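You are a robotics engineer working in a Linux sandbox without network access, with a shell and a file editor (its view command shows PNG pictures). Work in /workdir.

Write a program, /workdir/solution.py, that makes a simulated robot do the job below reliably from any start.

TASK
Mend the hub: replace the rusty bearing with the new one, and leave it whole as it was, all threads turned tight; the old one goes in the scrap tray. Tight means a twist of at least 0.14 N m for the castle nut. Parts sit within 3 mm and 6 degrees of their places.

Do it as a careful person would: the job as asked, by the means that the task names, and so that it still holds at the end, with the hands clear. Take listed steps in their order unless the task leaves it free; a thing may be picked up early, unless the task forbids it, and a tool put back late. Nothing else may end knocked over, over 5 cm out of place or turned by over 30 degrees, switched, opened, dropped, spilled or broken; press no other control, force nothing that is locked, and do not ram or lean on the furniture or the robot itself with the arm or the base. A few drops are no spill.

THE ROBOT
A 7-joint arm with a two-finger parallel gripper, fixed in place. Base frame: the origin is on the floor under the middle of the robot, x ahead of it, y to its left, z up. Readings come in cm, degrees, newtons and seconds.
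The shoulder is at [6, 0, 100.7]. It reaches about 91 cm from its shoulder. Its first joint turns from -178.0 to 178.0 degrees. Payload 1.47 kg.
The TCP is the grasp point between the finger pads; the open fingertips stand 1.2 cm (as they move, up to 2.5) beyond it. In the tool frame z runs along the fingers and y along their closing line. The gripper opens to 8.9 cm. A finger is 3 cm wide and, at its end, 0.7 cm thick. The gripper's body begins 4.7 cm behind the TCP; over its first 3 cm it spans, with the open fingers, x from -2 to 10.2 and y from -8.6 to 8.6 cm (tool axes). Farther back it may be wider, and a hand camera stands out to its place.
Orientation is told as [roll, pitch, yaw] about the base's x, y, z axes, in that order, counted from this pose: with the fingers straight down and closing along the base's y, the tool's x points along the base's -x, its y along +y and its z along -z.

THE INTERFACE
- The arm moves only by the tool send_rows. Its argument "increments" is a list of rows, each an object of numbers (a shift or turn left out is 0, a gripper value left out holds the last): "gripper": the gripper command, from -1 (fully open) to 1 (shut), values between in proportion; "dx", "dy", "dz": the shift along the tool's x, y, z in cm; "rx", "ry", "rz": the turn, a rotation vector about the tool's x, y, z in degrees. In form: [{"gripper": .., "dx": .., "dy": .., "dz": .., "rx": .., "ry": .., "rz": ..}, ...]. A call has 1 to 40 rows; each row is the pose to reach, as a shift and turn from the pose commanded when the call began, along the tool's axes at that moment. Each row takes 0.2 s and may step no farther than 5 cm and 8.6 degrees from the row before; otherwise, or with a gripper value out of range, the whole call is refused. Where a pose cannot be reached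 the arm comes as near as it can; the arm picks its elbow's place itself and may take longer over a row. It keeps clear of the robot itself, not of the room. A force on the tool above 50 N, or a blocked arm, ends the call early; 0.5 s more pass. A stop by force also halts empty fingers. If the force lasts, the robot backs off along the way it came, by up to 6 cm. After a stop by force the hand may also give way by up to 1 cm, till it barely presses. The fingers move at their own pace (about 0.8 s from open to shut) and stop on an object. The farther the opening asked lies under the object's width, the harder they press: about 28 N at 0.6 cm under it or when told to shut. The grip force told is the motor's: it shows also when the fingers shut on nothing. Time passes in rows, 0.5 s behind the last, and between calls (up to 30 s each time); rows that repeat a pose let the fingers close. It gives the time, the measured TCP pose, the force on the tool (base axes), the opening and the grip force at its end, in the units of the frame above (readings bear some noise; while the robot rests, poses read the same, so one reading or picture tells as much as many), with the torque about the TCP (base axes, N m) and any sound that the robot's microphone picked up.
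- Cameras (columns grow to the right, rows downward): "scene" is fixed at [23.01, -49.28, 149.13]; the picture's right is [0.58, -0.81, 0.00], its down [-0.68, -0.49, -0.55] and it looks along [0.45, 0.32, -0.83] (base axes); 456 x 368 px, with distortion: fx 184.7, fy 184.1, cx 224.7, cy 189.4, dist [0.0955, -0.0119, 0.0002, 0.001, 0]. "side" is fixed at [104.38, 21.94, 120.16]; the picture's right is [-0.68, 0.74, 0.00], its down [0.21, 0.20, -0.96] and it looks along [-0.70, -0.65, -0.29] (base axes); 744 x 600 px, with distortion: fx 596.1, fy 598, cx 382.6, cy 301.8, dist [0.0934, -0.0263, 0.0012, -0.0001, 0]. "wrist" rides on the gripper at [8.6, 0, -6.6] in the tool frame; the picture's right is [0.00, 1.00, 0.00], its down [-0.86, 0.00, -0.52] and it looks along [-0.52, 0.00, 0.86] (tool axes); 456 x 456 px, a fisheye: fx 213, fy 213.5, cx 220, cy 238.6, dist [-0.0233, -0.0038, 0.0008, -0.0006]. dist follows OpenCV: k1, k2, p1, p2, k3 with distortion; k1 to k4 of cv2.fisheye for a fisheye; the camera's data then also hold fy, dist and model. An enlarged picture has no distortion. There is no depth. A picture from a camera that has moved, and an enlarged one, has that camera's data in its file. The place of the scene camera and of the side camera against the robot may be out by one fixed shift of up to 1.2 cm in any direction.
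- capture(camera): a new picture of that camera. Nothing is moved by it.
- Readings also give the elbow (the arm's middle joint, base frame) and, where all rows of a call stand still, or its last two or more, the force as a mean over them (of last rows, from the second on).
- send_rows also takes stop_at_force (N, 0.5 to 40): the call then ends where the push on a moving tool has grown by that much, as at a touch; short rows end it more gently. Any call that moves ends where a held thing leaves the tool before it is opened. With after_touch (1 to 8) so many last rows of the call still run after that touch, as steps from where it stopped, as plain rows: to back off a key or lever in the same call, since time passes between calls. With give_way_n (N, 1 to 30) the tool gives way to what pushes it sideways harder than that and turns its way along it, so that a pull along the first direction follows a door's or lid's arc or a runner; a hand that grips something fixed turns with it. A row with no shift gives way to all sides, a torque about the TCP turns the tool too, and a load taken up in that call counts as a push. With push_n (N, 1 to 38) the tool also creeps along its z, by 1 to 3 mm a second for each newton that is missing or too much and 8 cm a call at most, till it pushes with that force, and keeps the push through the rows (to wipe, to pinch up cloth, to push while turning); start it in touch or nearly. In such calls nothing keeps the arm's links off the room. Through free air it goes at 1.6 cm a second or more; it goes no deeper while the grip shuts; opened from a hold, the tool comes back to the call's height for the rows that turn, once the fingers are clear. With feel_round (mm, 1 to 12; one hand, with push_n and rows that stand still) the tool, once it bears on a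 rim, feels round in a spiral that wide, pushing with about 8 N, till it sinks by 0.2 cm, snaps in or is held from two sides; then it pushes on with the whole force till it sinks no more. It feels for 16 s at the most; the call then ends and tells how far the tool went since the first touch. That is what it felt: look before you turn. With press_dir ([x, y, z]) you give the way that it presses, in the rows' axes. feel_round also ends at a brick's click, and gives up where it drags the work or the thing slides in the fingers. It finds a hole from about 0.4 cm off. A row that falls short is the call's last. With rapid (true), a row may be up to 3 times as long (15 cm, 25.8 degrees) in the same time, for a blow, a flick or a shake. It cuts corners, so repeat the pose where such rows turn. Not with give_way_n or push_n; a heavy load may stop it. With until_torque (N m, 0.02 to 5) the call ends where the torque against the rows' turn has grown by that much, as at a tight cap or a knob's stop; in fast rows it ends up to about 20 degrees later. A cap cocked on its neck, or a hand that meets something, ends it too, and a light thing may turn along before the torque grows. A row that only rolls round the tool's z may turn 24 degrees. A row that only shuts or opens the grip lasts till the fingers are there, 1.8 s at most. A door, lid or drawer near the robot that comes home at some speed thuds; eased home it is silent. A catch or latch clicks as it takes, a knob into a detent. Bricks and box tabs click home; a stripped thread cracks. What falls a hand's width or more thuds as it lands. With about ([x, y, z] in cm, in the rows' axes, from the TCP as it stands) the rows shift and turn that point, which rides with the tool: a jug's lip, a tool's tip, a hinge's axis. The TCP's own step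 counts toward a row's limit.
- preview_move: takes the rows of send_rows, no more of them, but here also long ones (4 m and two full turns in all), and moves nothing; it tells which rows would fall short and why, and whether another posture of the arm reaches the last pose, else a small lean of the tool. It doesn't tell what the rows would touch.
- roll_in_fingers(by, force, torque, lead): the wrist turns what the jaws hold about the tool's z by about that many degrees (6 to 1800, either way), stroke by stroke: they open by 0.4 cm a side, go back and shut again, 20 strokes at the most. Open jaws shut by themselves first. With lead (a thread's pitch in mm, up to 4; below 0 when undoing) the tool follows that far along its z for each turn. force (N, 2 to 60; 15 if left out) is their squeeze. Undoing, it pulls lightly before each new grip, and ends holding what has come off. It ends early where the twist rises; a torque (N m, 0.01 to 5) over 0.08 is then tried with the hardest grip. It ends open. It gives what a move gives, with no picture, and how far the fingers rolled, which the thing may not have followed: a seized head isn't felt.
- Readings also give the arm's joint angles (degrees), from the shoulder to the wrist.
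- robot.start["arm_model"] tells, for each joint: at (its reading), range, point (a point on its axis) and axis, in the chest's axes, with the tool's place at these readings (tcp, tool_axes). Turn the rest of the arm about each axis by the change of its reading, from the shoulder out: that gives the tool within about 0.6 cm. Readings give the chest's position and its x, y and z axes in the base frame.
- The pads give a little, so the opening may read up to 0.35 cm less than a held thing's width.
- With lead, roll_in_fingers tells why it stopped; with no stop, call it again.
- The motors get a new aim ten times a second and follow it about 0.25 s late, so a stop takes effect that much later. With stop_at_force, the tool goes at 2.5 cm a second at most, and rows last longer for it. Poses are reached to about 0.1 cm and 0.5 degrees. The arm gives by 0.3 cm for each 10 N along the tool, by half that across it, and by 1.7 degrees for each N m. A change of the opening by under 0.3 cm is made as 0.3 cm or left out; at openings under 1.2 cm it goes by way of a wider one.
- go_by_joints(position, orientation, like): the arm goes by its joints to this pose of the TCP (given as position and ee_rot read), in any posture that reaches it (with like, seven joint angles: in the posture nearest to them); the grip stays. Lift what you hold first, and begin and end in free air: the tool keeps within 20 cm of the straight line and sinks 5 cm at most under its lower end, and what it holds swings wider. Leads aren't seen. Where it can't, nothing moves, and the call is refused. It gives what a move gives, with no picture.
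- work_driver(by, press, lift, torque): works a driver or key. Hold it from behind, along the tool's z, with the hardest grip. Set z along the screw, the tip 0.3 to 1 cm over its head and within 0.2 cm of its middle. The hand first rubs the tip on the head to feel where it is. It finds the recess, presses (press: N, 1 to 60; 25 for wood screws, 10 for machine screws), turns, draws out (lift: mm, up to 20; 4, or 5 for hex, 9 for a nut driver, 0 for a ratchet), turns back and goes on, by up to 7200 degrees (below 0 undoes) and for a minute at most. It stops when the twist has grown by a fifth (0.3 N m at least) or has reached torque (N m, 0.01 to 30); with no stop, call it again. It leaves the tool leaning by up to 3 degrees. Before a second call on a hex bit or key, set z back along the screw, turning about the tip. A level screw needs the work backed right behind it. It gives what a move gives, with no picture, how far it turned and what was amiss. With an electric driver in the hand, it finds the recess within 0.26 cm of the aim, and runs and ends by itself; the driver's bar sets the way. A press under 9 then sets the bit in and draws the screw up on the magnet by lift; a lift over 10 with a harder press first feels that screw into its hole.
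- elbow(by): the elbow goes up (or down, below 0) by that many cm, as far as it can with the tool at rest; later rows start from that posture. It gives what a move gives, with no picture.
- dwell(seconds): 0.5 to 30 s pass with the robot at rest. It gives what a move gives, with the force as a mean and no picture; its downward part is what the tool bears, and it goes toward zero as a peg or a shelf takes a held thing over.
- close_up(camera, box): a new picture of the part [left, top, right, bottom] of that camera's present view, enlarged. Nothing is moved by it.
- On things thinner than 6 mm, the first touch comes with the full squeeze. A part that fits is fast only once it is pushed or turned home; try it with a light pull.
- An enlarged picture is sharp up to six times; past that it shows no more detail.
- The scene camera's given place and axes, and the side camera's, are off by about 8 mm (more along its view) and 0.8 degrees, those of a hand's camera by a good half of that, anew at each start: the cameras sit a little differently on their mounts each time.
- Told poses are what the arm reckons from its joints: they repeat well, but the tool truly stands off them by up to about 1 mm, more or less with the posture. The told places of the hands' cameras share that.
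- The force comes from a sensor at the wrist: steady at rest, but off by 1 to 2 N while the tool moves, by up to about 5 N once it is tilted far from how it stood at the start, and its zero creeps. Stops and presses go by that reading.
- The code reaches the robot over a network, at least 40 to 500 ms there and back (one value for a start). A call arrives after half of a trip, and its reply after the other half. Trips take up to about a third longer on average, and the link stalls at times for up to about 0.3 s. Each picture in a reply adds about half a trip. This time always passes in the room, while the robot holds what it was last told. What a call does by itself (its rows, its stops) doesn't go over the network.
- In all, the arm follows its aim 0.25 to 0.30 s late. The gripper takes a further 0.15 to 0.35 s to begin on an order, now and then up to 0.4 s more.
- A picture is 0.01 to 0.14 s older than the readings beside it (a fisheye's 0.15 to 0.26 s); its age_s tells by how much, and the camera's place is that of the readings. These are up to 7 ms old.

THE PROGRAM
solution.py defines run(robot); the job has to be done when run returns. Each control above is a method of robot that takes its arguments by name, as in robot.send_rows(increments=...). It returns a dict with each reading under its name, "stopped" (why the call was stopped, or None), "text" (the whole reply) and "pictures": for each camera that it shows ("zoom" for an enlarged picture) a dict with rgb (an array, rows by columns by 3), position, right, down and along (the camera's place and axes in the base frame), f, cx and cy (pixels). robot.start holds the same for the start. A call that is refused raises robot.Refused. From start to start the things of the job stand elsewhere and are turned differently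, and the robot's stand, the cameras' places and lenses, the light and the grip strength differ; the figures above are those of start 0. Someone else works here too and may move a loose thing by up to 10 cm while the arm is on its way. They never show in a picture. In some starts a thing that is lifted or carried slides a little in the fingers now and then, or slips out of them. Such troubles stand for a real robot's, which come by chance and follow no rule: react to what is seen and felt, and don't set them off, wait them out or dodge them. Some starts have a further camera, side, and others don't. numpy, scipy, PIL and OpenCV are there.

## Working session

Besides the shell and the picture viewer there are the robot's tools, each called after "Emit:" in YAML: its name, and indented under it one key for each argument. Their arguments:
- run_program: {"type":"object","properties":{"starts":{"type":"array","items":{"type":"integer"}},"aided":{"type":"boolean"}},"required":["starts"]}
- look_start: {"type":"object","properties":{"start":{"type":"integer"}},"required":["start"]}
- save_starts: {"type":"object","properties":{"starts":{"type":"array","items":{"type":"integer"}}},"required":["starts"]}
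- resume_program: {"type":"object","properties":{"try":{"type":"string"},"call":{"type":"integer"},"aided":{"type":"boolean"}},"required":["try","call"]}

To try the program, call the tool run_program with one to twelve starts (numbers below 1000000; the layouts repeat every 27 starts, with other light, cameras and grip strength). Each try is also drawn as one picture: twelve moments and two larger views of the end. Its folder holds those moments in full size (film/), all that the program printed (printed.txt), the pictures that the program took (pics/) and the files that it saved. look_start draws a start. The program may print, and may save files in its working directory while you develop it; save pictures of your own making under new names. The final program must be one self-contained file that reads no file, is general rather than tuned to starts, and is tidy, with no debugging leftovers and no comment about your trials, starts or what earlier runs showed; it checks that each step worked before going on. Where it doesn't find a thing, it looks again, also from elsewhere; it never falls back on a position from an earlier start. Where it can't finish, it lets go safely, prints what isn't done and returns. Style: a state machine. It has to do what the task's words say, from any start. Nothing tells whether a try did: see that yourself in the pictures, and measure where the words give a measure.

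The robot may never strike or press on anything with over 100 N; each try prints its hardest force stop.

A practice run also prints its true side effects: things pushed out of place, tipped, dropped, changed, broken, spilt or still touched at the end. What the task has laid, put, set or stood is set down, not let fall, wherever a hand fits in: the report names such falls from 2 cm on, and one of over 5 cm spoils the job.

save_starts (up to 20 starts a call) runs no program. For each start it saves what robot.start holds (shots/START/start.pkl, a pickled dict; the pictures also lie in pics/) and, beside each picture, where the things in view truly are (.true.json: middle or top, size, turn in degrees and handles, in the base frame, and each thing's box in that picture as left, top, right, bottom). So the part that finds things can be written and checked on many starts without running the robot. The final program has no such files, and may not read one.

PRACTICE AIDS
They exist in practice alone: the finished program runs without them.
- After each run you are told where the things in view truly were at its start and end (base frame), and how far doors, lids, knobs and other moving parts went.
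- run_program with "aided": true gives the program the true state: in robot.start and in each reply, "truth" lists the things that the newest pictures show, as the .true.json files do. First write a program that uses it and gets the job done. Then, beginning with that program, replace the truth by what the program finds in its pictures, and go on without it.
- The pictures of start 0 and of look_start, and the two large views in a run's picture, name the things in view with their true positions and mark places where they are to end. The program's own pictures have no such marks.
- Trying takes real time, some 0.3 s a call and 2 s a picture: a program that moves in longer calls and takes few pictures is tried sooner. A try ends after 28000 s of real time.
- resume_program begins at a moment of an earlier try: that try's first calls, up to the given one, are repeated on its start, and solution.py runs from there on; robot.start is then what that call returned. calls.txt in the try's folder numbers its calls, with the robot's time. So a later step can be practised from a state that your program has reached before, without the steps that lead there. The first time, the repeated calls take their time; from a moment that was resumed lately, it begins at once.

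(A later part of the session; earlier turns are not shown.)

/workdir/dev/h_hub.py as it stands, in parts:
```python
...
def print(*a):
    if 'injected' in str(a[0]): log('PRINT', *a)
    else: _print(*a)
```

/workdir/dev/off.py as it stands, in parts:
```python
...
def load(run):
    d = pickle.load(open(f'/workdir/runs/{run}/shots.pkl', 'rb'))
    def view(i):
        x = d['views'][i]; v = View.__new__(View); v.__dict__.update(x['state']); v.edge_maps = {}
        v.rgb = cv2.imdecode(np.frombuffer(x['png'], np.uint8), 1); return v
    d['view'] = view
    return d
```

```bash
cd /workdir; cat src/f_site.py
```

```text
# ----------------------------------------------------------------- looking

USUAL_BENCH_HEIGHT = 74.0
HUB_SEAT = 3.4
TRAVEL_HEIGHT = 18.0
LOOK_HEIGHT = 34.0

# Poses about the hub: (turn, tilt, back, aside, height).
CALIBRATION_POSES = ((0, 20, 25, 0, 34), (0, 50, 22, 0, 26), (65, 20, 12, -13, 27), (0, 30, 10, 0, 22),
                     (0, 0, 8.6, 0, 24), (-65, 20, 12, 13, 27))
SURVEY_POSES = ((-50, 20, 18, 20, 28), (0, 10, 25, 0, 30), (50, 20, 18, -20, 28), (0, 20, 8, 0, 30))
FURTHER_POSES = ((-30, 0, 6, 24, 24), (0, 0, 30, 16, 24), (0, 0, 30, -16, 24), (30, 0, 6, -24, 24))


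class Site:
    """What the robot knows of the bench, and the looking that keeps it up to date."""

    def __init__(self, arm):
        self.arm = arm
        self.cap = Part('dust cap', CAP, 'steel', 9.3, 5.48, 1.1, 0.28)
        self.nut = Part('castle nut', NUT, 'black', 11.45, 2.4, 0.3, 0.14, period=60, phase=30)
        self.lock_washer = Part('toothed washer', LOCK_WASHER, 'blue', 11.2, 3.1, -0.3, 0.25, period=30,
                                lies=(0, 25), spares=(0.7,), makeshift=(0,))
        self.washer = Part('spindle washer', WASHER, 'brass', 10.9, 3.84, -0.2, 0.25, lies=(0, 25), makeshift=(0, 25))
        self.outer_bearing = Part('outer bearing', OUTER_BEARING, 'steel', 9.2, 3.9, 0.9, 0.3, touch=6.0)
        self.hub = Hub('hub', HUB, 'green', HUB_SEAT, 5.47, 3.0, 0.22, period=90,
                       lies=(0, 20, 40, 70, 110, 131, 155, 180), makeshift=(0, 25), touch=7.0)
        self.old_bearing = Part('rusty bearing', BEARING, 'rust', 3.4, 4.45, 0.15, 0.2)
        self.new_bearing = Part('new bearing', BEARING, 'steel', 3.4, 4.45, 0.15, 0.33, touch=6.0)
        self.parts = [self.cap, self.nut, self.lock_washer, self.washer, self.outer_bearing, self.hub,
                      self.old_bearing, self.new_bearing]
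        self.bench = None
        self.bench_rgb = None
        self.heading = None
        self.views = []
        self.first_views = []   # of the bench before anything was moved
        self.axis_sightings = collections.defaultdict(list)     # by the tilt of the hand

    # -- what is known

    def on_spindle(self, part):
        return part.pose is not None and part.pose.tilt < 45 and apart(part.pose.origin, self.bench.foot) < 0.6

    def above_seat(self, part):
        return part.pose.origin[2] - self.bench.z - part.seat

    def seated(self, part):
        return self.on_spindle(part) and -0.5 < self.above_seat(part) < 0.35

    def seat_pose(self, part, yaw=0.0):
        return Pose(self.bench.foot + part.seat * UP, turn(yaw * UP))

    def placed(self, but=None):
        """Shapes and poses of what is known; a part is left out with all that shares its axis."""
        placed = [(SPINDLE, Pose(self.bench.foot))] + [(p.shape, p.pose) for p in self.parts if p.pose and p is not but]
        if self.hub.pose:
            placed.append((RIDERS, self.hub.pose))
        return [item for item in placed if not (but and but.pose and apart(item[1].origin, but.pose.origin) < 0.6)]

    # -- getting about

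    def travel(self, position, axes):
        """Go up to where nothing is in the way, across, and down again with care."""
        arm, safe = self.arm, self.bench.z + TRAVEL_HEIGHT
        if apart(arm.position, position) > 1.0 or np.linalg.norm(arm.way_to(position, axes)[1]) > 10:
            if arm.position[2] < safe - 0.1:
                arm.move(at_height(arm.position, safe), step=2.5)
            arm.move(at_height(position, max(position[2], safe)), axes)
        else:
            arm.move(at_height(position, max(position[2], arm.position[2])), axes)
        if arm.position[2] > position[2] + 0.1 and arm.sink(position[2], guard=6, slow=0):
            raise Trouble('something is in the way')

    def pose_about(self, point, turned, tilt, back, aside, height):
        position = point - back * toward(self.heading) + aside * toward(self.heading + 90)
        return at_height(position, self.bench.z + height), attitude(self.heading + turned, tilt)

    def tour(self, poses):
        """Go to each of these poses about the hub that the arm can reach."""
        for about in poses:
            pose = self.pose_about(self.bench.foot, *about)
            if apart(pose[0], self.arm.shoulder) > NEAREST and self.arm.can_reach([pose]):
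                self.travel(*pose)
                yield pose

    def go_home(self):
        """Stand back from the hub with the elbow up and the wrist unwound."""
        arm, home = self.arm, self.pose_about(self.bench.foot, *CALIBRATION_POSES[0])
        self.travel(at_height(arm.position, max(arm.position[2], self.bench.z + TRAVEL_HEIGHT)), arm.axes)
        with contextlib.suppress(OutOfReach):
            self.travel(home[0], arm.axes)
        arm.go_by_joints(*home)

    def straighten_arm(self):
        if max(abs(self.arm.joints[2]), abs(self.arm.joints[4])) > 45:
            self.go_home()

    # -- the hub, the camera and the bench

    def hub_guesses(self):
        """Green patches in the pictures at hand, then in pictures from all round."""
        arm = self.arm
        views = [View(p) for name, p in arm.robot.start['pictures'].items() if name != 'wrist'] + [arm.first_view]
        yield from self.green_patches(views)
        for heading in (0, -45, -90, -135, 45, 90, 135):
            arm.go_by_joints(at_height(arm.shoulder + 38 * toward(heading), USUAL_BENCH_HEIGHT + 38),
                             attitude(heading, 35))
            yield from self.green_patches([arm.wide_view()])

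    def green_patches(self, views):
        points = grid(at_height(self.arm.shoulder, USUAL_BENCH_HEIGHT + HUB_SEAT + FLANGE_TOP), 80, 1.0)
        share = sum(colour_share([v], 'green', np.median(v.rgb[v.rgb.max(2) > 25], 0), points) for v in views)
        found = patches(share / len(views), points, HUB.radius, 0.12)
        return [point for point, _ in found if 30 < apart(point, self.arm.shoulder) < 76][:2]

    def find_hub(self):
        arm = self.arm
        for guess in self.hub_guesses():
            azimuth = heading_of(guess - arm.shoulder)
            arm.go_by_joints(at_height(guess - 22 * toward(azimuth), USUAL_BENCH_HEIGHT + LOOK_HEIGHT),
                             attitude(azimuth, 35))
            for flange in self.green_patches([arm.wide_view()]):
                view = arm.close_view(flange, 11)
                pose = self.fit_capped_hub([view], Pose(flange - FLANGE_TOP * UP), across(view, flange, 2.0, 3.0))
                pose = fit_turned([view], HUB, pose, level(0.1), self.hub.period, [(CAP, self.cap_on(pose))])
                if pose.score > self.hub.least_score:
                    return self.set_hub(pose)
        raise Trouble('the hub was not found')

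    def cap_on(self, hub_pose):
        return Pose(hub_pose.origin + (self.cap.seat - HUB_SEAT) * UP)

    def fit_capped_hub(self, views, pose, freedoms):
        for _ in range(2):
            pose = fit(views, HUB, pose, freedoms, [(CAP, self.cap_on(pose))])
            freedoms = 0.4 * np.array(freedoms)
        return pose

    def set_hub(self, pose):
        azimuth = heading_of(pose.origin - self.arm.shoulder)
        self.heading = azimuth + wrap(pose.yaw - azimuth, 90)
        self.bench = Bench(pose.origin - HUB_SEAT * UP)
        self.hub.pose = self.seat_pose(self.hub, self.heading)
        self.cap.pose = self.seat_pose(self.cap)
        for part in self.parts:
            part.last_seen = self.bench.foot

    def calibrate(self):
        """Learn how the wrist camera sits on its mount from views of the flange from all sides."""
        arm, hub = self.arm, self.hub.pose
        flange = hub.point(FLANGE_TOP * UP)
        arm.mount_error = np.zeros(6)
        close, sightings, self.views = [], [], []
        for _ in self.tour(CALIBRATION_POSES):
            view = arm.close_view(flange, 9)
            pose = self.fit_capped_hub([view], hub, across(view, flange, 1.5, 1.2) + spins(3 * UP))
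            if pose.score > self.hub.least_score:
                close.append(view)
                sightings.append(pose.point(FLANGE_TOP * UP))
            self.views.append(arm.wide_view())
        error, flange, miss = mount_error(close, sightings)
        if len(close) < 5 or miss > 0.12:
            raise Trouble('the views of the hub do not agree')
        arm.mount_error = error
        for view in close + self.views:
            view.remount(error)
        pose = self.fit_capped_hub(close, Pose(flange - FLANGE_TOP * UP, hub.axes), spins(3 * UP))
        self.set_hub(pose)

    def survey(self, poses=SURVEY_POSES, keep=False):
        """Look over the bench and map what stands on it."""
        bench = self.bench
        self.views = self.views if keep else []
        self.views += [self.arm.wide_view() for _ in self.tour(poses)]
        near = grid(bench.foot - 10 * toward(self.heading), 20, 2.0)
        self.bench_rgb = np.median(np.vstack([v.sample(v.rgb, near)[v.shows(near)] for v in self.views]), 0)
        bench.carve(self.views, self.bench_rgb)
        self.see_tray(self.views)
        for part in self.parts:
            if part.pose:
                self.note(part, part.pose)

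    def see_tray(self, views):
        """Find the red tray in these views; tells if they show it whole."""
        bench = self.bench
        share = colour_share(views, 'red', self.bench_rgb, bench.points + 0.8 * TRAY_RIM * UP)
        red = cv2.morphologyEx((share > 0.6).astype(np.uint8), cv2.MORPH_OPEN, disc(0.5, bench.CELL))
        count, labels = cv2.connectedComponents(red)
        for label in range(1, count):
            middle, size, angle = cv2.minAreaRect(bench.points[labels == label][:, :2].astype(np.float32))
            if np.all(np.abs(sorted(size, reverse=True) - TRAY_SIZE) < 2.2):
                bench.tray = Pose([*middle, bench.z], turn((angle + 90 * (size[0] < size[1])) * UP))
                bench.forget(bench.in_tray(bench.points, 1.5))
                return True
        return False

    def see_tray_again(self):
        """Make sure of the tray's place."""
        for pose in itertools.islice(self.viewpoints(self.bench.tray.origin - 4 * toward(self.heading)), 2):
            self.travel(*pose)
            if self.see_tray([self.arm.wide_view()]):
                return
        self.survey()
        if not self.see_tray(self.views):
            raise Trouble('the scrap tray was not found')

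    def see_axis(self, tilt=0.0):
        """Measure the spindle's axis from above, with the hand as it will work there."""
        arm, bench = self.arm, self.bench
        back = max((attitude(0, tilt) @ CAMERA_PLACE)[0], 6.5)
        self.straighten_arm()
        self.travel(*self.pose_about(bench.foot, 0, tilt, back, 0, TRAVEL_HEIGHT))
        view = arm.close_view(bench.foot + SPINDLE.height * UP, 2.5)
        pose = fit([view], SPINDLE, Pose(bench.foot), level(0.2))
        if pose.score < 0.2:
            raise Trouble('the spindle cannot be made out')
        self.axis_sightings[tilt].append(pose.origin)
        bench.foot = np.median(self.axis_sightings[tilt], axis=0)

    # -- the parts

    def note(self, part, pose):
        part.pose, part.last_seen = pose, pose.origin
        self.bench.forget(self.bench.distances(part.middle(pose)) <= part.shape.radius + 1.5)

    def recognise(self, part, pose, views):
        """Take a fitted pose for the part's if the edges and the colour bear it out; tells if they do."""
        part.pose = None
        twin = any(p.pose and p.shape is part.shape and apart(p.pose.origin, pose.origin) < 1 for p in self.parts)
        if twin or pose.score < part.least_score:
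            return False
        mirroring = part.colour == 'steel' and pose.score > 1.5 * part.least_score
        shares = [colour_share([v], part.colour, self.bench_rgb, silhouette(v, part.shape, pose)).mean() for v in views]
        if mirroring or min(shares) > 0.25:
            self.note(part, pose)
        return part.pose is not None

    def look(self, part, guess, reach=0.8):
        """Look at the place where the part should be; tells if it is there."""
        view = self.arm.close_view(part.middle(guess), part.shape.radius + reach + 1)
        part.pose, period = guess, part.period
        if not self.on_spindle(part):
            freedoms, others = level(reach), self.placed(but=part)
            if 12 < guess.tilt < 168:
                freedoms, period = freedoms + spins(8 * UP), 0
        elif part in (self.cap, self.hub):
            freedoms, others = level(0.2) + slides(reach * UP), []
        else:
            spindle = Pose(self.bench.foot)
            if part.shape is not BEARING:   # the tip in the same picture is the better measure of the axis
                spindle = fit([view], SPINDLE, spindle, level(0.35))
            guess = Pose(at_height(spindle.origin, guess.origin[2]), guess.axes)
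            reach *= min(1.0, apart(view.eye, guess.origin) / 6)    # straight from above, height does not show
            freedoms, others = slides(0.15 * view.hand[1][:, 1], reach * UP), [(SPINDLE, spindle)]
        return self.recognise(part, fit_turned([view], part.shape, guess, freedoms, period, others), [view])

    def viewpoints(self, point):
        """Free poses from which a place is seen, each from another side."""
        grown = self.bench.grown(self.placed())
        for turned, tilt, back in ((0, 0, -2), (80, 0, -2), (-80, 0, -2), (0, 35, 14), (60, 35, 14), (-60, 35, 14),
                                   (0, 55, 25), (0, -10, -6)):
            heading = self.heading + turned
            pose = at_height(point - back * toward(heading), self.bench.z + TRAVEL_HEIGHT), attitude(heading, tilt)
            if (apart(pose[0], self.arm.shoulder) > NEAREST and self.bench.room(grown, *pose, FULL_OPENING) >= 1
                    and self.arm.can_reach([pose])):
                yield pose

    def look_from_above(self, part, guess):
        """Go and look at the place where the part should be, from a second side too if need be."""
        for pose in itertools.islice(self.viewpoints(part.middle(guess)), 2):
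            self.travel(*pose)
            if self.look(part, guess):
                return True
        return False

    def examine(self, part, place):
        """Look at a place from two sides; tells if the part lies there, whichever way."""
        views = []
        for pose in itertools.islice(self.viewpoints(place), 2):
            self.travel(*pose)
            views.append(self.arm.close_view(place + part.shape.height / 2 * UP, part.shape.radius + 3))
        if not views:
            return False
        others, rough = self.placed(), []
        for tilt in part.lies:
            step = 20 if 45 < tilt < 135 else 45
            headings = range(0, 360, step) if tilt % 180 else range(0, int(part.period) or 1, 15)
            freedoms = level(1.5) + slides(0.5 * UP) + spins(8 * UP)
            spun = {0, part.period / 2} if tilt % 180 else {0}
            poses = (part.resting(tilt, place, heading, spin) for heading in headings for spin in spun)
            rough.append(best_of(fit(views, part.shape, pose, freedoms, others) for pose in poses))
        for reach in (0.5, 0.2):
            freedoms = level(reach) + slides(reach * UP) + spins(*(25 * reach * np.eye(3)))
            rough = [fit(views, part.shape, pose, freedoms, others) for pose in rough]
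        return self.recognise(part, best_of(rough), views)

    def ground(self):
        """The places on which a dropped part may lie."""
        bench = self.bench
        points = bench.points + np.minimum(bench.heights([]), TRAY_FLOOR)[..., None] * UP
        if self.hub.pose:
            points[bench.distances(self.hub.pose.origin) < HUB.radius, 2] = self.hub.pose.origin[2] + FLANGE_TOP
        return points

    def likely_places(self, part, colour):
        """Where the survey shows a new patch of the part's size in this colour, the most likely first."""
        bench, points = self.bench, self.ground()
        now, before = (colour_share(views, colour, self.bench_rgb, points + part.shape.height / 2 * UP)
                       for views in (self.views, self.first_views))
        known = [p for p in self.parts if p.pose and p is not self.hub]
        places = [(point, strength - apart(point, part.last_seen) / 150) for point, strength in
                  patches(now * (1 - 0.7 * before), points, part.shape.radius, 0.15)
                  if apart(point, bench.foot) > 2 and bench.clutter[bench.cells(point)] < 8 + 2 * part.shape.radius
                  and all(apart(point, p.pose.origin) > p.shape.radius for p in known)]
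        return [point for point, _ in sorted(places, key=lambda place: -place[1])]

    def search(self, part):
        """Find a part wherever it lies: on the spindle, on the hub, in the tray or on the bench."""
        part.pose = None
        if apart(part.last_seen, self.bench.foot) < 4:
            if self.look_from_above(part, self.seat_pose(part).moved(np.r_[0.3 * UP, 0, 0, 0])):
                return
        elif self.examine(part, self.ground()[self.bench.cells(part.last_seen)]):
            return
        self.survey()
        self.comb(part)

    def comb(self, part):
        """Examine the places that the survey suggests; failing those, survey further out."""
        tried = []
        for further, colour in ((False, part.colour), (True, part.colour), (False, 'thing')):
            if further:
                self.survey(FURTHER_POSES, keep=True)
            fresh = [p for p in self.likely_places(part, colour) if all(apart(p, t) > 1.5 for t in tried)]
            for place in fresh[:4]:
                tried.append(place)
                if self.examine(part, place):
                    return
        raise Trouble(f'the {part.name} was not found')
```

```bash
cd /workdir; cat src/g_hands.py
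```

```text
# ---------------------------------------------------------------- handling

FOOT_TILT = 52.0        # only a slanted hand gets down to the spindle's foot
CLEARANCE = 1.5         # between a carried part and what it passes over
LEAST_OBSTACLE = 3.5    # a carried part clears this height anywhere
PINCH_TILT = 12.0       # the pads' corners get a better hold of the thinnest washer than their ends
ANY_TILT = 90
SQUEEZE = 0.8           # the opening asked lies this far under the part's width
MOUNT_STAGES = (13.6, 10.6, 8.0, 5.9, 4.7)
WASHER_STAGES = (8.0, 5.9)  # the hub's heights just before the spindle's tip meets its washers

Way = collections.namedtuple('Way', 'heading tilt spare')


class Hands:
    """Takes parts, carries them and sets them down."""

    def __init__(self, arm, site):
        self.arm, self.site = arm, site
        self.held = None
        self.grasp = None       # the held part's pose in the tool's frame
        self.failed_ways = []

    # -- taking

    def ways(self, part, tilt):
        """The ways to take the part; on the spindle there is only one."""
        site = self.site
        if not site.on_spindle(part):
            return part.ways(site.heading, tilt)
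        heading = min((way[0] for way in part.ways(site.heading, 0)), key=lambda h: abs(wrap(h - site.heading)))
        return [(heading, FOOT_TILT if part.shape is BEARING else 0, 0)]

    def choose_way(self, part, tilt):
        site, bench = self.site, self.site.bench
        grown = bench.grown(site.placed(but=part))
        rated = []
        for heading, slant, drawback in self.ways(part, tilt):
            position, axes = part.grip_pose(part.pose, heading, slant)
            drawback += abs(wrap(heading - site.heading)) / 150 * (1 + max(slant, 0) / 25)
            drawback += sum(2 * np.allclose(axes, a, atol=0.3) + np.allclose(axes[2], a[2], atol=0.1)
                            for p, a in self.failed_ways if apart(position, p) < 2)
            for spare in part.spares:
                room = bench.room(grown, position, axes, part.span(part.pose, heading) + spare)
                rated.append((drawback - room - 0.7 * spare, Way(heading, slant, spare), position, axes))
        unreachable = set()
        for _, way, position, axes in sorted(rated, key=lambda rating: rating[0])[:60]:
            if way[:2] not in unreachable and self.reachable(position, axes):
                return way
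            unreachable.add(way[:2])
        raise Trouble(f'the {part.name} is out of reach')

    def reachable(self, position, axes):
        return self.arm.can_reach([(at_height(position, self.site.bench.z + TRAVEL_HEIGHT), axes), (position, axes)])

    def hover(self, position):
        return at_height(position, min(position[2] + 7, self.site.bench.z + TRAVEL_HEIGHT))

    def aim_at(self, part, tilt):
        """Hover over the part until a look bears out the way in which it is to be taken."""
        arm, site = self.arm, self.site
        if part.pose is None:
            site.search(part)
        if site.on_spindle(part) and part is not site.cap:
            site.see_axis(FOOT_TILT if part.shape is BEARING else 0.0)
        way = self.choose_way(part, tilt)
        for _ in range(4):
            position, axes = part.grip_pose(part.pose, *way[:2])
            arm.opening = min(part.span(part.pose, way.heading) + way.spare, FULL_OPENING)
            site.travel(self.hover(position), axes)
            if site.look(part, part.pose):
                headings = (heading for heading, _, _ in self.ways(part, tilt))
                way = way._replace(heading=min(headings, key=lambda heading: abs(wrap(heading - way.heading))))
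            else:
                site.search(part)
                way = self.choose_way(part, tilt)
            position, axes = part.grip_pose(part.pose, *way[:2])
            if apart(position, arm.position) < 0.9 and np.allclose(axes, arm.axes, atol=0.12):
                return way
        raise Trouble(f'the {part.name} does not stay where it is seen')

    def straddle(self, part, tilt=0.0):
        """Bring the open fingers round the part; returns the width at which they will meet it."""
        arm = self.arm
        way = self.aim_at(part, tilt)
        position, axes = part.grip_pose(part.pose, *way[:2])
        width = part.grip_width(part.pose, way.heading)
        arm.opening = min(part.span(part.pose, way.heading) + way.spare, FULL_OPENING)
        arm.move(at_height(position, arm.position[2]), axes)
        arm.trim()
        if not arm.sink(position[2], guard=3):
            arm.trim()
        elif arm.position[2] > position[2] + 0.45 - min(part.grip_height, 0):
            self.failed_ways.append((position, axes))
            raise Trouble(f'the fingers were stopped above the {part.name}')
        elif part.thin:     # fingers that do not press on the ground ride over it
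            arm.move(arm.position - 0.35 * UP)
        else:
            arm.move(arm.position + (0.03 + (fingertip(width) - fingertip(arm.opening)) * -axes[2, 2]) * UP)
        return width

    def pick(self, part, tilt=0.0):
        """Take the part, unscrewing it if it is the nut on its thread, and lift it clear."""
        arm, site = self.arm, self.site
        width = self.straddle(part, tilt)
        if part is site.nut and site.on_spindle(part):
            grasp = part.resting(0, np.zeros(3), part.phase)
            grasp = Pose([0, 0, arm.frame.local(part.pose.origin)[2]], attitude(0).T @ grasp.axes)
            reason = arm.roll(by=-1800, force=30, torque=0.5, lead=-THREAD_PITCH)
            if 'still held' not in reason:
                raise Trouble(f'the {part.name} did not come off: {reason}')
        else:
            grasp = Pose(arm.frame.local(part.pose.origin), arm.frame.axes.T @ part.pose.axes)
        arm.set_opening(width - SQUEEZE)
        if abs(arm.hand[2] - width) > 0.45:
            self.failed_ways.append((arm.position, arm.axes))
            raise Trouble(f'the fingers did not close on the {part.name}')
        self.held, self.grasp, arm.held_width, part.pose = part, self.squared(part, grasp), arm.hand[2], None
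        self.lift()

    @staticmethod
    def squared(part, grasp):
        """The grasp after the closing pads have centred the part and squared it up."""
        axis = grasp.axes[:, 2]
        square = unit(axis * ([1, 0, 1] if abs(axis[1]) < 0.7 else [0, 1, 0]))
        axes = turn(np.degrees(np.cross(axis, square))) @ grasp.axes
        return Pose(part.middle(grasp) * [1, 0, 1] - part.shape.height / 2 * axes[:, 2], axes)

    def fetch(self, part, tilt=0.0, leeway=5):
        """Get the part into the hand upright and at this tilt, setting it down in between as often as that takes."""
        for _ in range(6):
            self.pick(part, tilt)
            upright = (attitude(0, self.levelling_tilt()) @ self.grasp.axes)[2, 2] > 0.99
            if upright and abs(self.levelling_tilt() - tilt) < leeway:
                return
            self.park(tilt)
        raise Trouble(f'the {part.name} cannot be set upright')

    # -- holding

    def held_pose(self):
        frame = self.arm.frame
        return Pose(frame.point(self.grasp.origin), frame.axes @ self.grasp.axes)

    def check_grasp(self):
        """See how the part sits in the fingers now, most often as before or lower; returns the view."""
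        part, guess, frame = self.held, self.held_pose(), self.arm.frame
        x, y, z = frame.axes.T
        view = self.arm.close_view(part.middle(guess), part.shape.radius + 1.5)
        small = slides(0.08 * y) + (spins(4 * guess.axes[:, 2]) if part.period else [])
        others = [(SPINDLE, Pose(self.site.bench.foot))]
        best = fit([view], part.shape, guess, slides(0.8 * UP) + small, others)
        for reach, swing, gain in ((0.3, 0, 1.03), (1.5, 0, 1.03), (0.4, 8, 1.12)):
            pose = fit([view], part.shape, best, slides(reach * x, reach * z) + spins(swing * y) + small, others)
            if pose.score > best.score * (1.25 if part is self.site.nut else gain):
                best = pose
        if best.score >= part.least_score:
            self.grasp = Pose(frame.local(best.origin), frame.axes.T @ best.axes)
        return view

    def passing_heights(self, poses):
        """For each pose, the lowest height of the TCP at which hand and held part clear what is below."""
        bench = self.site.bench
        tops = bench.z + CLEARANCE + np.clip(bench.grown(self.site.placed())[-1], LEAST_OBSTACLE, SPINDLE.height)
        load = self.grasp.point(np.vstack([self.held.shape.hull, np.zeros(3)]))
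        body = np.vstack([hand_points(round(self.arm.held_width, 1)), load])
        return np.array([(tops[bench.cells(position + body @ axes.T)] - body @ axes[2]).max()
                         for position, axes in poses])

    def lift(self):
        """Raise the held part until it is clear of its surroundings."""
        arm = self.arm
        for _ in range(3):
            height = self.passing_heights([(arm.position, arm.axes)])[0]
            if height < arm.position[2] + 0.25:
                break
            arm.move(at_height(arm.position, height), step=2.0)
            self.check_grasp()

    def carry(self, position, axes):
        """Take the held part to above a pose, slowly and no higher than need be: a slip then does little harm."""
        arm = self.arm
        shift, spin = arm.way_to(at_height(position, arm.position[2]), axes)
        shares = np.linspace(0, 1, math.ceil(max(np.linalg.norm(shift), np.linalg.norm(spin) / 5)) + 2)
        poses = [(arm.position + arm.axes @ (share * shift), arm.axes @ turn(share * spin)) for share in shares]
        heights = self.passing_heights(poses)
        heights[0] = max(heights[0], arm.position[2])
        heights = np.minimum(np.maximum.accumulate(heights), np.maximum.accumulate(heights[::-1])[::-1])
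        steps = np.arange(len(poses))
        heights = (heights - 1.5 * np.maximum(np.abs(steps[:, None] - steps) - 1, 0)).max(1)
        if heights[0] > arm.position[2] + 0.5:
            arm.move(at_height(arm.position, heights[0]), step=2.0)
        arm.follow([(at_height(position, height), axes) for (position, axes), height in zip(poses, heights)])

    def levelling_tilt(self, least=LEAST_TILT, most=MOST_TILT):
        """The tilt of the hand that brings the held part nearest to upright; its present one if that will do."""
        best = max(np.arange(least, most + 0.1, 0.5), key=lambda t: (attitude(0, t) @ self.grasp.axes)[2, 2])
        present = round(math.degrees(math.asin(self.arm.axes[2, 0])))
        return present if abs(best - present) < 2 and least <= present <= most else best

    def hand_pose(self, place, heading, tilt):
        """Where the hand is when the held part stands on the place."""
        axes = attitude(heading, tilt)
        pose = Pose(axes @ self.grasp.origin, axes @ self.grasp.axes)
        return place - at_height(self.held.middle(pose), self.held.lowest(pose)), axes

    # -- setting down

    def descend(self, place, heading, stages, tilts=(LEAST_TILT, MOST_TILT)):
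        """Lower the held part onto a place, aiming anew at each stage's height; tells how far above it touched."""
        arm, bench, part = self.arm, self.site.bench, self.held

        def aim(point):
            return self.hand_pose(point, heading, self.levelling_tilt(*tilts))

        self.carry(*aim(place))
        for stage in stages:
            if arm.sink(aim(at_height(place, bench.z + stage))[0][2], part.touch, slow=1.2):
                break
            place = self.see_through_bore(self.check_grasp(), place)
            arm.move(*aim(at_height(place - self.washers_offset(place, stage), bench.z + stage)))
            arm.trim()
        else:
            arm.sink(aim(place)[0][2] - 0.8, part.touch, slow=2.0)
        self.check_grasp()
        return part.lowest(self.held_pose()) - place[2]

    def release(self):
        """Open the fingers and draw them off; returns the pose in which the part was left."""
        arm, part, pose = self.arm, self.held, self.held_pose()
        opening, arm.held_width, self.held = arm.held_width + 1.4, None, None
        part.last_seen = pose.origin
        arm.set_opening(opening)
        if pose.tilt > 12:  # it may fall toward the hand
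            arm.move(arm.position - 2 * part.shape.radius * arm.axes[:, 2], step=1.0)
        arm.move(self.hover(arm.position), step=2.0)
        return pose

    def free_spots(self, part):
        """Bare places for the part, the best first: near the hub, and out of the slanted hand's way."""
        site, bench = self.site, self.site.bench
        taken = bench.heights(site.placed(but=part)) > 0
        goals = [site.seat_pose(site.new_bearing), site.new_bearing.pose, bench.tray]
        for goal in filter(None, goals if part is not site.new_bearing else []):
            pose = site.new_bearing.grip_pose(Pose(goal.origin), site.heading, FOOT_TILT)
            taken |= bench.underside(*pose, 6.5) < part.shape.height + 2.5
        if part is not site.hub and site.on_spindle(site.hub):
            for spot in self.free_spots(site.hub)[:1]:
                taken |= bench.distances(spot) < HUB.radius + 1
        clear = cv2.distanceTransform((~taken).astype(np.uint8), cv2.DIST_L2, 5) * bench.CELL - part.shape.radius
        reach = bench.distances(self.arm.shoulder)
        cost = bench.distances(bench.foot) - 5 * np.minimum(clear, 3.5)
        cost[(clear < 0.5) | (reach < NEAREST + 3) | (reach > FARTHEST) | (bench.distances(bench.foot) > 38)] = np.inf
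        spots = []
        while np.isfinite(cost.min()) and len(spots) < 40:
            spots.append(bench.points[np.unravel_index(np.argmin(cost), cost.shape)])
            cost[bench.distances(spots[-1]) < 3] = np.inf
        return spots

    def choose_place(self, places, tilts):
        """The first place and heading with room for the hand at these tilts, else the roomiest."""
        site, part = self.site, self.held
        grown = site.bench.grown(site.placed())
        rated = []
        for rank, place in enumerate(places):
            for turned in (0, 30, -30, 60, -60, 90, -90) if max(tilts) > 20 else (0,):
                heading = site.heading + turned
                poses = [self.hand_pose(place, heading, tilts[0])]
                poses += [part.grip_pose(Pose(place), heading, tilt) for tilt in tilts[1:]]
                room = min(site.bench.room(grown, *pose, part.width + 1.6) for pose in poses)
                rated.append((rank / 30 + abs(turned) / 150 - room, place, heading, poses))
        for _ in range(2):
            for _, place, heading, poses in sorted(rated, key=lambda rating: rating[0])[:40]:
                if all(self.reachable(*pose) for pose in poses):
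                    return place, heading
            self.untwist()
        raise Trouble(f'there is no place for the {part.name}')

    def set_down(self, places, next_tilt=0.0):
        """Set the held part on one of the places, as near upright as the hand can turn it, and look at it."""
        site, part = self.site, self.held
        place, heading = self.choose_place(places, (self.levelling_tilt(), next_tilt))
        if self.descend(place, heading, [place[2] - site.bench.z + 3.5]) > 1.3:
            site.bench.clutter[site.bench.distances(place) < part.shape.radius + 1] = TRAY_RIM
            raise Trouble(f'something is under the {part.name}')
        pose = self.release()
        if pose.tilt < 12:
            site.look(part, Pose(at_height(pose.origin, place[2]), turn(pose.yaw * UP)))
        site.straighten_arm()

    def park(self, next_tilt=0.0):
        self.set_down(self.free_spots(self.held), next_tilt)

    def see_through_bore(self, view, place):
        """The place, moved onto the spindle's tip if that shows clearly through the held bearing."""
        bench = self.site.bench
        if self.held is not self.site.new_bearing or apart(place, bench.foot) > 1:
            return place
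        pose = fit([view], SPINDLE, Pose(at_height(place, bench.z)), level(0.4), [(BEARING, self.held_pose())])
        return at_height(pose.origin, place[2]) if pose.score > 0.45 else place

    def washers_offset(self, place, stage):
        """How far the washers that ride in the held hub lie off its axis, when they are next to be threaded."""
        site, hub = self.site, self.held_pose()
        if self.held is not site.hub or stage not in WASHER_STAGES or apart(place, site.bench.foot) > 1:
            return 0
        view = self.arm.close_view(hub.point(RIDERS.height * UP), 2.8)
        seen = []
        for part in (site.washer, site.lock_washer):
            guess = Pose(hub.point((part.seat - HUB_SEAT) * UP), hub.axes)
            pose = fit_turned([view], part.shape, guess, level(0.45), part.period)
            if pose.score >= part.least_score:
                seen.append(pose.origin - site.hub.middle(hub))
        return np.clip(FLAT * np.mean(seen, axis=0), -0.25, 0.25) if seen else 0

    def untwist(self):
        """Put the arm in its usual posture, unless it holds the hub, whose loose washers must stay level."""
        if self.held is not self.site.hub:
            self.site.go_home()

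    def mount(self, axis, rest):
        """Lower the held part on this axis until it comes to rest at this height, and keep hold of it."""
        site, part = self.site, self.held
        place, heading, tilts = at_height(axis, site.bench.z + rest), site.heading, (LEAST_TILT, MOST_TILT)
        if part is site.hub:
            heading += wrap(heading_of(self.arm.axes[:, 0]) - self.held_pose().yaw, part.period)
        elif part is site.nut:
            tilts = (0, 0)
        elif part.shape is BEARING:
            tilts = (FOOT_TILT - 3, MOST_TILT)
        if not self.reachable(*self.hand_pose(place, heading, self.levelling_tilt(*tilts))):
            self.untwist()
        stages = [stage for stage in MOUNT_STAGES if stage > rest + 0.6]
        for _ in range(2):
            if self.descend(place, heading, stages, tilts) < 0.5:
                return
            self.lift()
        raise Trouble(f'the {part.name} does not go down on the spindle')

    def tamp(self):
        """Run the fingertips down beside the thread: that levels a washer which hangs askew on it."""
        arm, site = self.arm, self.site
        arm.opening = 2.2
        for turned in (0, 60):
            site.travel(site.bench.foot + TRAVEL_HEIGHT * UP, attitude(site.heading + turned))
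            arm.trim()
            arm.sink(site.bench.z + site.nut.seat + 0.2 + fingertip(arm.opening), guard=8, slow=2.5)

    def lose(self):
        """Note that the held part is gone."""
        self.held.last_seen = self.held_pose().origin
        self.held = self.arm.held_width = None

    def let_go(self):
        """Leave the hand empty, open and clear of everything."""
        arm = self.arm
        if self.held:
            try:
                self.lift()
                self.park()
            except Slipped:
                self.lose()
            except (Trouble, arm.robot.Refused):
                if self.held:
                    arm.sink(self.site.bench.z, self.held.touch)
                    self.release()
        arm.set_opening(arm.hand[2] + 1.2)
        arm.move(at_height(arm.position, max(arm.position[2], self.site.bench.z + TRAVEL_HEIGHT)), step=2.0)
```

```bash
cd /workdir; cat src/h_job.py; cat build.py
```

```text
# --------------------------------------------------------------------- job

ATTEMPTS = 8
NUT_TORQUE = 0.25       # N m; the task asks for at least 0.14
NUT_REST = 12.4         # height at which the nut meets its thread
CAP_PUSH = 25.0


class Job:
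    """The state machine. A state checks its own work and names the next; after a trouble it runs again."""

    STEPS = {'find_hub': 'finding the hub',
             'map_bench': 'finding the tray and the new bearing',
             'take_cap_off': 'taking the dust cap off',
             'take_nut_off': 'unscrewing the castle nut',
             'take_hub_off': 'lifting the hub off',
             'scrap_old_bearing': 'laying the rusty bearing in the scrap tray',
             'seat_new_bearing': 'seating the new bearing',
             'put_hub_on': 'putting the hub back',
             'complete_stack': 'putting the outer bearing and the washers back',
             'start_nut': 'putting the castle nut back',
             'tighten_nut': 'tightening the castle nut',
             'press_cap_on': 'pressing the dust cap on',
             'stand_clear': 'the last look'}

    def __init__(self, robot):
        self.robot = robot
        self.arm = Arm(robot)
        self.site = Site(self.arm)
        self.hands = Hands(self.arm, self.site)

    def run(self):
        state, failures = 'find_hub', collections.Counter()
        while state != 'done':
            try:
                state = getattr(self, state)()
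            except (Trouble, self.robot.Refused) as trouble:
                print(f'Trouble with {self.STEPS[state]}: {trouble}')
                failures[state] += 1
                self.recover(trouble)
                if failures[state] == ATTEMPTS:
                    steps = list(self.STEPS.values())
                    print('Not done: ' + '; '.join(steps[steps.index(self.STEPS[state]):-1]))
                    return
        print('The hub is mended.')

    def recover(self, trouble):
        if isinstance(trouble, Slipped):
            self.hands.lose()
        if self.site.bench:
            try:
                self.hands.let_go()
                self.site.go_home()
            except (Trouble, self.robot.Refused) as further:
                print(f'Trouble with getting clear: {further}')

    def put_aside(self, part):
        self.hands.fetch(part, leeway=ANY_TILT)
        self.hands.park()
        if part.pose is None:
            raise Trouble(f'the {part.name} is not where it was set down')

    def put_on(self, part, tilt=0.0, leeway=5):
        """Lay a loose part on its seat, unless it has found its way there already."""
        site, hands = self.site, self.hands
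        if part.pose is None:
            site.search(part)
        if not site.seated(part):
            site.see_axis(tilt)
            hands.fetch(part, tilt, leeway)
            hands.mount(site.bench.foot, part.seat)
            pose = hands.release()
            if tilt == FOOT_TILT:
                site.go_home()
            site.look_from_above(part, site.seat_pose(part, pose.yaw))
        if not site.seated(part):
            raise Trouble(f'the {part.name} is not on its seat')

    def see_washers(self):
        """Look for the washers on the spindle; tells if both are seated."""
        site, washers = self.site, (self.site.washer, self.site.lock_washer)
        for part in washers:
            if part.pose is None or site.on_spindle(part):
                site.look_from_above(part, site.seat_pose(part))
        return all(map(site.seated, washers))

    def find_hub(self):
        self.site.find_hub()
        self.site.calibrate()
        return 'map_bench'

    def map_bench(self):
        site = self.site
        site.survey(keep=True)
        if site.bench.tray is None:
            site.survey(FURTHER_POSES, keep=True)
        if site.bench.tray is None:
            raise Trouble('the scrap tray was not found')
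        site.comb(site.new_bearing)
        site.first_views = list(site.views)
        return 'take_cap_off'

    def take_cap_off(self):
        self.put_aside(self.site.cap)
        return 'take_nut_off'

    def take_nut_off(self):
        self.put_aside(self.site.nut)
        return 'take_hub_off'

    def take_hub_off(self):
        site = self.site
        self.put_aside(site.hub)
        site.note(site.old_bearing, site.seat_pose(site.old_bearing))
        return 'scrap_old_bearing'

    def scrap_old_bearing(self):
        site, hands, old = self.site, self.hands, self.site.old_bearing
        if old.pose is None:
            site.search(old)
        site.see_tray_again()
        if not site.bench.in_tray(old.pose.origin):
            hands.fetch(old, leeway=ANY_TILT)
            hands.set_down([site.bench.tray.point([along, 0, TRAY_FLOOR]) for along in (0, 1.5, -1.5)])
            site.see_tray_again()
        if old.pose is None or not site.bench.in_tray(old.pose.origin):
            raise Trouble(f'the {old.name} is not seen in the tray')
        return 'seat_new_bearing'

    def seat_new_bearing(self):
        self.put_on(self.site.new_bearing, FOOT_TILT)
        return 'put_hub_on'

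    def put_hub_on(self):
        self.put_on(self.site.hub)
        return 'complete_stack'

    def complete_stack(self):
        """The outer bearing and the washers ride on with the hub; one that fell off is put back by itself."""
        site = self.site
        if not self.see_washers():
            self.hands.tamp()
            self.see_washers()
        if not site.seated(site.washer):
            for part in filter(site.on_spindle, (site.lock_washer, site.washer)):
                self.put_aside(part)
            self.put_on(site.outer_bearing, leeway=ANY_TILT)
            self.put_on(site.washer, leeway=ANY_TILT)
        self.put_on(site.lock_washer, PINCH_TILT, ANY_TILT)
        return 'start_nut'

    def start_nut(self):
        site, hands, nut = self.site, self.hands, self.site.nut
        if nut.pose is None:
            site.search(nut)
        if not site.on_spindle(nut):
            site.see_axis()
            hands.fetch(nut)
            hands.mount(site.bench.foot, NUT_REST)
            self.arm.roll(by=360, force=20, torque=NUT_TORQUE, lead=THREAD_PITCH, calls=1)
            nut.pose = hands.release()
        return 'tighten_nut'

    def tighten_nut(self):
        site, arm, nut = self.site, self.arm, self.site.nut
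        if not site.look_from_above(nut, site.seat_pose(nut).moved(np.r_[0.4 * UP, 0, 0, 0])):
            return 'start_nut'
        self.hands.straddle(nut)
        reason = arm.roll(by=1800, force=20, torque=NUT_TORQUE, lead=THREAD_PITCH)
        arm.move(self.hands.hover(arm.position), step=2.0)
        site.look_from_above(nut, site.seat_pose(nut))
        if 'rose to the torque' not in reason or not site.seated(nut):
            raise Trouble(f'the {nut.name} is not tight on its seat: {reason}')
        return 'press_cap_on'

    def press_cap_on(self):
        site, arm, hands, cap = self.site, self.arm, self.hands, self.site.cap
        if cap.pose is None:
            site.search(cap)
        if apart(cap.pose.origin, site.bench.foot) < HUB.radius:    # an earlier attempt left it on the hub
            self.put_aside(cap)
        site.see_axis()
        axis = site.hub.pose.origin if site.look(site.hub, site.seat_pose(site.hub, site.heading)) else site.bench.foot
        hands.fetch(cap)
        hands.mount(axis, cap.seat)
        arm.move(arm.position - 2 * UP, step=0.1, guard=CAP_PUSH)
        clicked = 'snap' in arm.reply['text']
        hands.release()
        site.look_from_above(cap, site.seat_pose(cap))
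        if not (clicked and site.seated(cap)):
            raise Trouble(f'the {cap.name} has not clicked home')
        return 'stand_clear'

    def stand_clear(self):
        self.site.go_home()
        return 'done'


def run(robot):
    Job(robot).run()
import sys, glob
s = ''.join(open(f).read() for f in sorted(glob.glob('/workdir/src/*.py')))
if len(sys.argv) > 1:
    t = open('/workdir/dev/tail.py').read()
    if len(sys.argv) > 2: t = t.replace('#HOOKS', open(sys.argv[2]).read())
    s += t
compile(s, 'solution.py', 'exec')
open('/workdir/solution.py', 'w').write(s)
print(len(s.splitlines()), 'lines')
```

```bash
cd /workdir; cat dev/tail.py; ls runs/049_start21/pics | head -30; cat runs/049_start21/printed.txt | head; cat dev/h_drops.py
```

```text
# ================= development only
import re, time, pickle, builtins, traceback
DEV = dict(drop=None, save=True)
#OPTIONS
LOG = open('log.txt', 'w')
def log(*a): builtins.print(*a, file=LOG, flush=True)
def print(*a):
    log('PRINT', *a); builtins.print(*a)
np.set_printoptions(precision=2, suppress=True, linewidth=200)
TRUTH, SHOTS, J = {}, [], [None]
TN = {id(CAP): ['dust cap'], id(NUT): ['castle nut'], id(HUB): ['flanged hub body'], id(BEARING): ['rusty bearing', 'new bearing'],
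      id(WASHER): ['spindle washer'], id(LOCK_WASHER): ['toothed lock washer'], id(OUTER_BEARING): ['outer bearing']}
SN = {id(CAP): 'cap', id(NUT): 'nut', id(HUB): 'hub', id(BEARING): 'brg', id(WASHER): 'washer', id(LOCK_WASHER): 'lock', id(OUTER_BEARING): 'outer', id(SPINDLE): 'spindle'}
def short(r):
    t = r['text'].replace('\n', ' | ')
    t = re.sub(r'\| (chest position|chest axes|elbow|joints allow|picture)[^|]*', '', t)
    t = re.sub(r"the force on the tool changed by as much as was asked[^|]*", 'TOUCH', t)
    for a, b in (('position:', 'p'), ('ee_rot:', 'r'), ('wrist_force:', 'F'), ('wrist_torque:', 'T'), ('grip_width:', 'w'), ('finger_force:', 'ff'), ('mean force:', 'mF'), ('joint angles:', 'j'), (', ', ','), (' | ', ' ')): t = t.replace(a, b)
    return t
class Spy:
    def __init__(s, robot): s.r = robot; s.start = robot.start; s.Refused = robot.Refused; s.take(robot.start)
    def take(s, r):
        for t in r.get('truth') or []: TRUTH[t['name']] = t
    def __getattr__(s, name):
        def call(**kw):
            try: r = getattr(s.r, name)(**kw)
            except s.Refused as e:
                log('  REFUSED', name, e); raise
            s.take(r)
            if name == 'preview_move':
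                if 'fall short' in r['text']: log('  preview:', r['text'][:160].replace('\n', ' '))
            elif name not in ('capture', 'close_up', 'dwell'):
                log('  ' + name[:4], len(kw.get('increments', [])), kw.get('stop_at_force', ''), short(r), ('miss %s' % (np.array(r['position']) - J[0].arm.position - J[0].arm.axes @ [kw['increments'][-1][k] for k in ('dx', 'dy', 'dz')]) if name == 'send_rows' and not r['stopped'] else ''))
            return r
        return call
def err(shape, pose):
    c = pose.point(shape.height / 2 * UP)
    ts = [TRUTH[n] for n in TN.get(id(shape), []) if n in TRUTH]
    if not ts: return ''
    t = min(ts, key=lambda t: np.linalg.norm(c - t['centre']))
    return 'err %s true tilt %s yaw %s' % (c - t['centre'], t['tilt'], t['yaw'])
_fit = fit
_best = best_of
def best_of(poses):
    p = _best(poses); note_fit('best', *p.dev, p); return p
def fit(views, shape, pose, freedoms, others=(), rounds=4):
    p = _fit(views, shape, pose, freedoms, others, rounds)
    who = traceback.extract_stack(limit=2)[0].name
    p.dev = (views, shape, pose, others)
    if who != '<genexpr>': note_fit(who, *p.dev, p)
    return p
def note_fit(who, views, shape, pose, others, p):
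    log('    fit', who, SN[id(shape)], 's %.3f' % p.score, p.origin, 'moved', p.origin - pose.origin, 'tilt %.0f yaw %.0f' % (p.tilt, p.yaw), err(shape, p), '#%d' % getattr(views[0], 'n', -1))
    for v in views: v.fits = getattr(v, 'fits', []) + [(shape, p, others)]
def wrap_view(name):
    f = getattr(Arm, name)
    def g(self, *a):
        [o.edge_maps.clear() for o in SHOTS[-8:]]; v = f(self, *a); v.n = len(SHOTS); v.tag = STATE[0]; v.truth = dict(TRUTH); SHOTS.append(v); return v
    setattr(Arm, name, g)
STATE = ['start']
wrap_view('close_view'); wrap_view('wide_view')
def trace(cls, name):
    f = getattr(cls, name)
    def g(self, *a, **k):
        if cls is Job and name in Job.STEPS: STATE[0] = name
        show = lambda x: x.name if isinstance(x, Part) else ('Pose%s' % x.origin if isinstance(x, Pose) else ('[%d]' % len(x) if isinstance(x, list) else ('' if callable(x) else str(x)[:60])))
        log('STATE' if cls is Job else ' >', name, *map(show, a), 't', J[0].arm.reply['t'] if J[0] else '')
        r = f(self, *a, **k)
        if name in ('choose_way', 'choose_place', 'descend', 'see_tray', 'likely_places', 'examine'): log(' <', name, r if name != 'likely_places' else np.array(r[:6]).round(1).tolist())
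        if name == 'see_tray' and r: log('   tray', self.bench.tray.origin, self.bench.tray.yaw, TRUTH.get('scrap'))
        if name in ('calibrate', 'see_axis'): log('   foot', self.bench.foot, 'heading', self.heading, 'mount', self.arm.mount_error)
        return r
    setattr(cls, name, g)
for n in list(Job.STEPS) + ['recover']: trace(Job, n)
for n in 'calibrate survey see_tray see_axis search examine likely_places go_home look_from_above'.split(): trace(Site, n)
for n in 'choose_way straddle pick lift descend release choose_place mount let_go'.split(): trace(Hands, n)
#HOOKS
def dump(job):
    ims = []
    for v in SHOTS:
        im = v.rgb.copy(); fits = getattr(v, 'fits', [])
        s = 300 / im.shape[0]; im = cv2.resize(im, None, fx=s, fy=s, interpolation=cv2.INTER_AREA)
        for sh in {id(f[0]) for f in fits}:
            shape, p, o = max((f for f in fits if id(f[0]) == sh), key=lambda f: f[1].score)
            for u, w in (v.project(visible_edges(v, shape, p, o)[0]) + 0.5) * s - 0.5: cv2.circle(im, (int(u * 16), int(w * 16)), 10, (255, 0, 255), -1, cv2.LINE_AA, 4)
        cv2.putText(im, '%d %s %s' % (v.n, v.tag, '%.2f' % max(f[1].score for f in fits) if fits else ''), (3, 13), 0, 0.42, (0, 255, 255), 1)
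        ims.append(cv2.imencode('.jpg', im[:, :, ::-1])[1].tobytes())
    data = dict(ims=ims)
    if job.site.bench: data.update(heights=job.site.bench.heights(job.site.placed()), foot=job.site.bench.foot, heading=job.site.heading, bench_rgb=job.site.bench_rgb)
    if DEV['save']:
        data['views'] = [dict(png=cv2.imencode('.jpg', v.rgb, [cv2.IMWRITE_JPEG_QUALITY, 97, cv2.IMWRITE_JPEG_SAMPLING_FACTOR, cv2.IMWRITE_JPEG_SAMPLING_FACTOR_444])[1].tobytes(), tag=v.tag, truth=v.truth,
                              fits=[(SN[id(sh)], p.origin, p.axes, p.score) for sh, p, o in getattr(v, 'fits', [])],
                              state={k: x for k, x in v.__dict__.items() if k not in ('rgb', 'lab', 'edge_maps', 'fits', 'truth')}) for v in SHOTS]
    pickle.dump(data, open('shots.pkl', 'wb'))
def run(robot):
    t0 = time.process_time()
    job = J[0] = Job(Spy(robot))
    try: job.run()
    except Exception:
        log(traceback.format_exc()); builtins.print(traceback.format_exc()[-600:])
    import resource; log('END rss', resource.getrusage(0).ru_maxrss // 1024, 't', job.arm.reply['t'], 'cpu', round(time.process_time() - t0), 'views', len(SHOTS))
    dump(job)
500_wrist.json
500_wrist.png
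504_wrist.json
504_wrist.png
508_wrist.json
508_wrist.png
512_wrist.json
512_wrist.png
516_wrist.json
516_wrist.png
531_zoom.json
531_zoom.png
535_zoom.json
535_zoom.png
539_zoom.json
539_zoom.png
543_zoom.json
543_zoom.png
False {'spindle washer': ([61.6, 44.7, 74.1], 180), 'toothed lock washer': ([67.0, 49.1, 74.1], 180)}
ATTEMPTS = 12
RATE = dict(cap=0.05, nut=0.05, brg=0.04)
MAXDROP = dict(cap=2, nut=2, brg=4)
#RATES
RNG = [None]; NDROP = collections.Counter()
_send = Arm.send
def send(self, steps, guard=None):
    job = J[0]
    if RNG[0] is None: RNG[0] = np.random.default_rng(int(self.first_view.rgb.sum()))
    part = job and job.hands.held
    if part and self.held_width:
        k = SN[id(part.shape)]
        dist = np.linalg.norm(steps[-1][0]); high = part.lowest(job.hands.held_pose()) - job.site.bench.z
        if NDROP[k] < MAXDROP.get(k, 0) and RNG[0].random() < 1 - math.exp(-RATE.get(k, 0) * dist * 0.6):
            n = RNG[0].integers(len(steps)) + 1
            NDROP[k] += 1
            rows = [self.row(*s) for s in steps[:min(n + 2, 36)]]
            g = 1 - 2 * (self.held_width + 0.7) / FULL_OPENING
            for r in rows[n - 1:]: r['gripper'] = g
            rows += [rows[-1]] * 4
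            self.note(self.robot.send_rows(increments=rows), resync=True)
            self.opening = self.held_width + 0.7
            p = job.hands.held_pose()
            self.note(self.robot.dwell(seconds=3)); self.robot.capture(camera='scene')
            t = min((TRUTH[n] for n in TN[id(part.shape)] if n in TRUTH and (k != 'brg' or n == part.name)), key=lambda t: 0, default={})
            print('DROP', part.name, 'from h %.1f r %.1f' % (part.lowest(p) - job.site.bench.z, apart(p.origin, job.site.bench.foot)), 'went', np.array(t.get('centre', [0, 0, 0])) - at_height(p.origin, job.site.bench.z), 'tilt', t.get('tilt'), 't', self.reply['t'])
            raise Slipped('injected')
    return _send(self, steps, guard)
Arm.send = send
_print = print
def print(*a):
    if 'injected' in str(a[0]): log('PRINT', *a)
    else: _print(*a)
```

```bash
cd /workdir; python - <<'E'
from PIL import Image
ims=[Image.open(f'runs/049_start21/pics/{n}_wrist.png') for n in (500,504,508)]
W=sum(i.width for i in ims)
o=Image.new('RGB',(W,ims[0].height))
x=0
for i in ims: o.paste(i,(x,0)); x+=i.width
o.save('pics/s.png')
import pickle
d=pickle.load(open('runs/049_start21/shots.pkl','rb'))
for v in d['views'][:5]:
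    print({k:(t.get('centre'),t.get('tilt')) for k,t in v['truth'].items() if 'washer' in k})
E
```

```text
{'spindle washer': ([61.6, 44.7, 74.1], 180)}
{'spindle washer': ([61.6, 44.7, 74.1], 180), 'toothed lock washer': ([67.0, 49.1, 74.1], 180)}
{'spindle washer': ([61.6, 44.7, 74.1], 180), 'toothed lock washer': ([67.0, 49.1, 74.1], 180)}
{'spindle washer': ([61.6, 44.7, 74.1], 180), 'toothed lock washer': ([67.0, 49.1, 74.1], 180)}
{'spindle washer': ([61.6, 44.7, 74.1], 180), 'toothed lock washer': ([67.0, 49.1, 74.1], 180)}
```

View /workdir/pics/s.png

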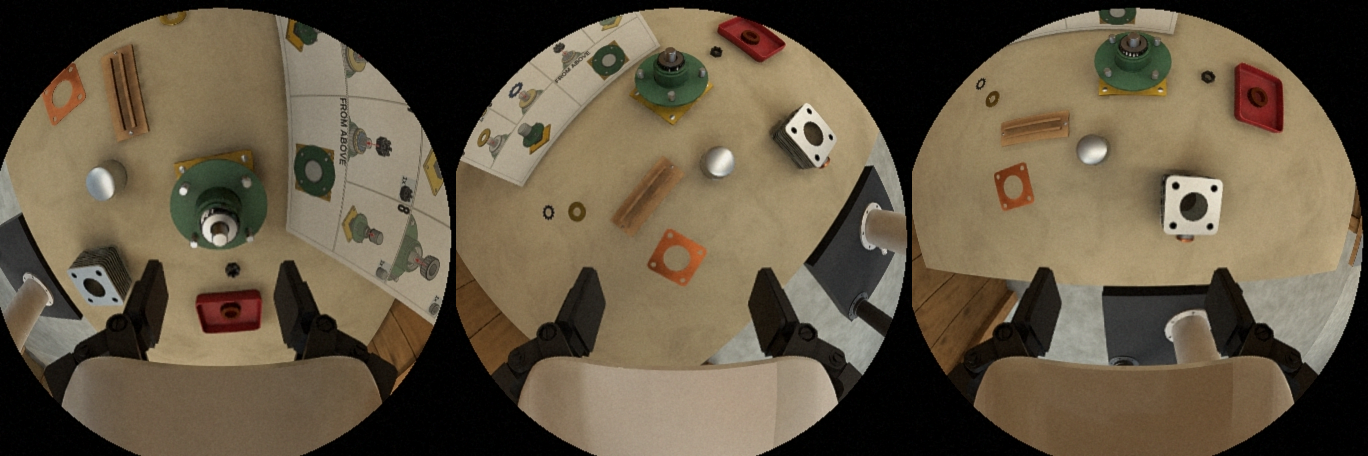

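```bash
cd /workdir; python build.py dev
```

```text
1861 lines
```

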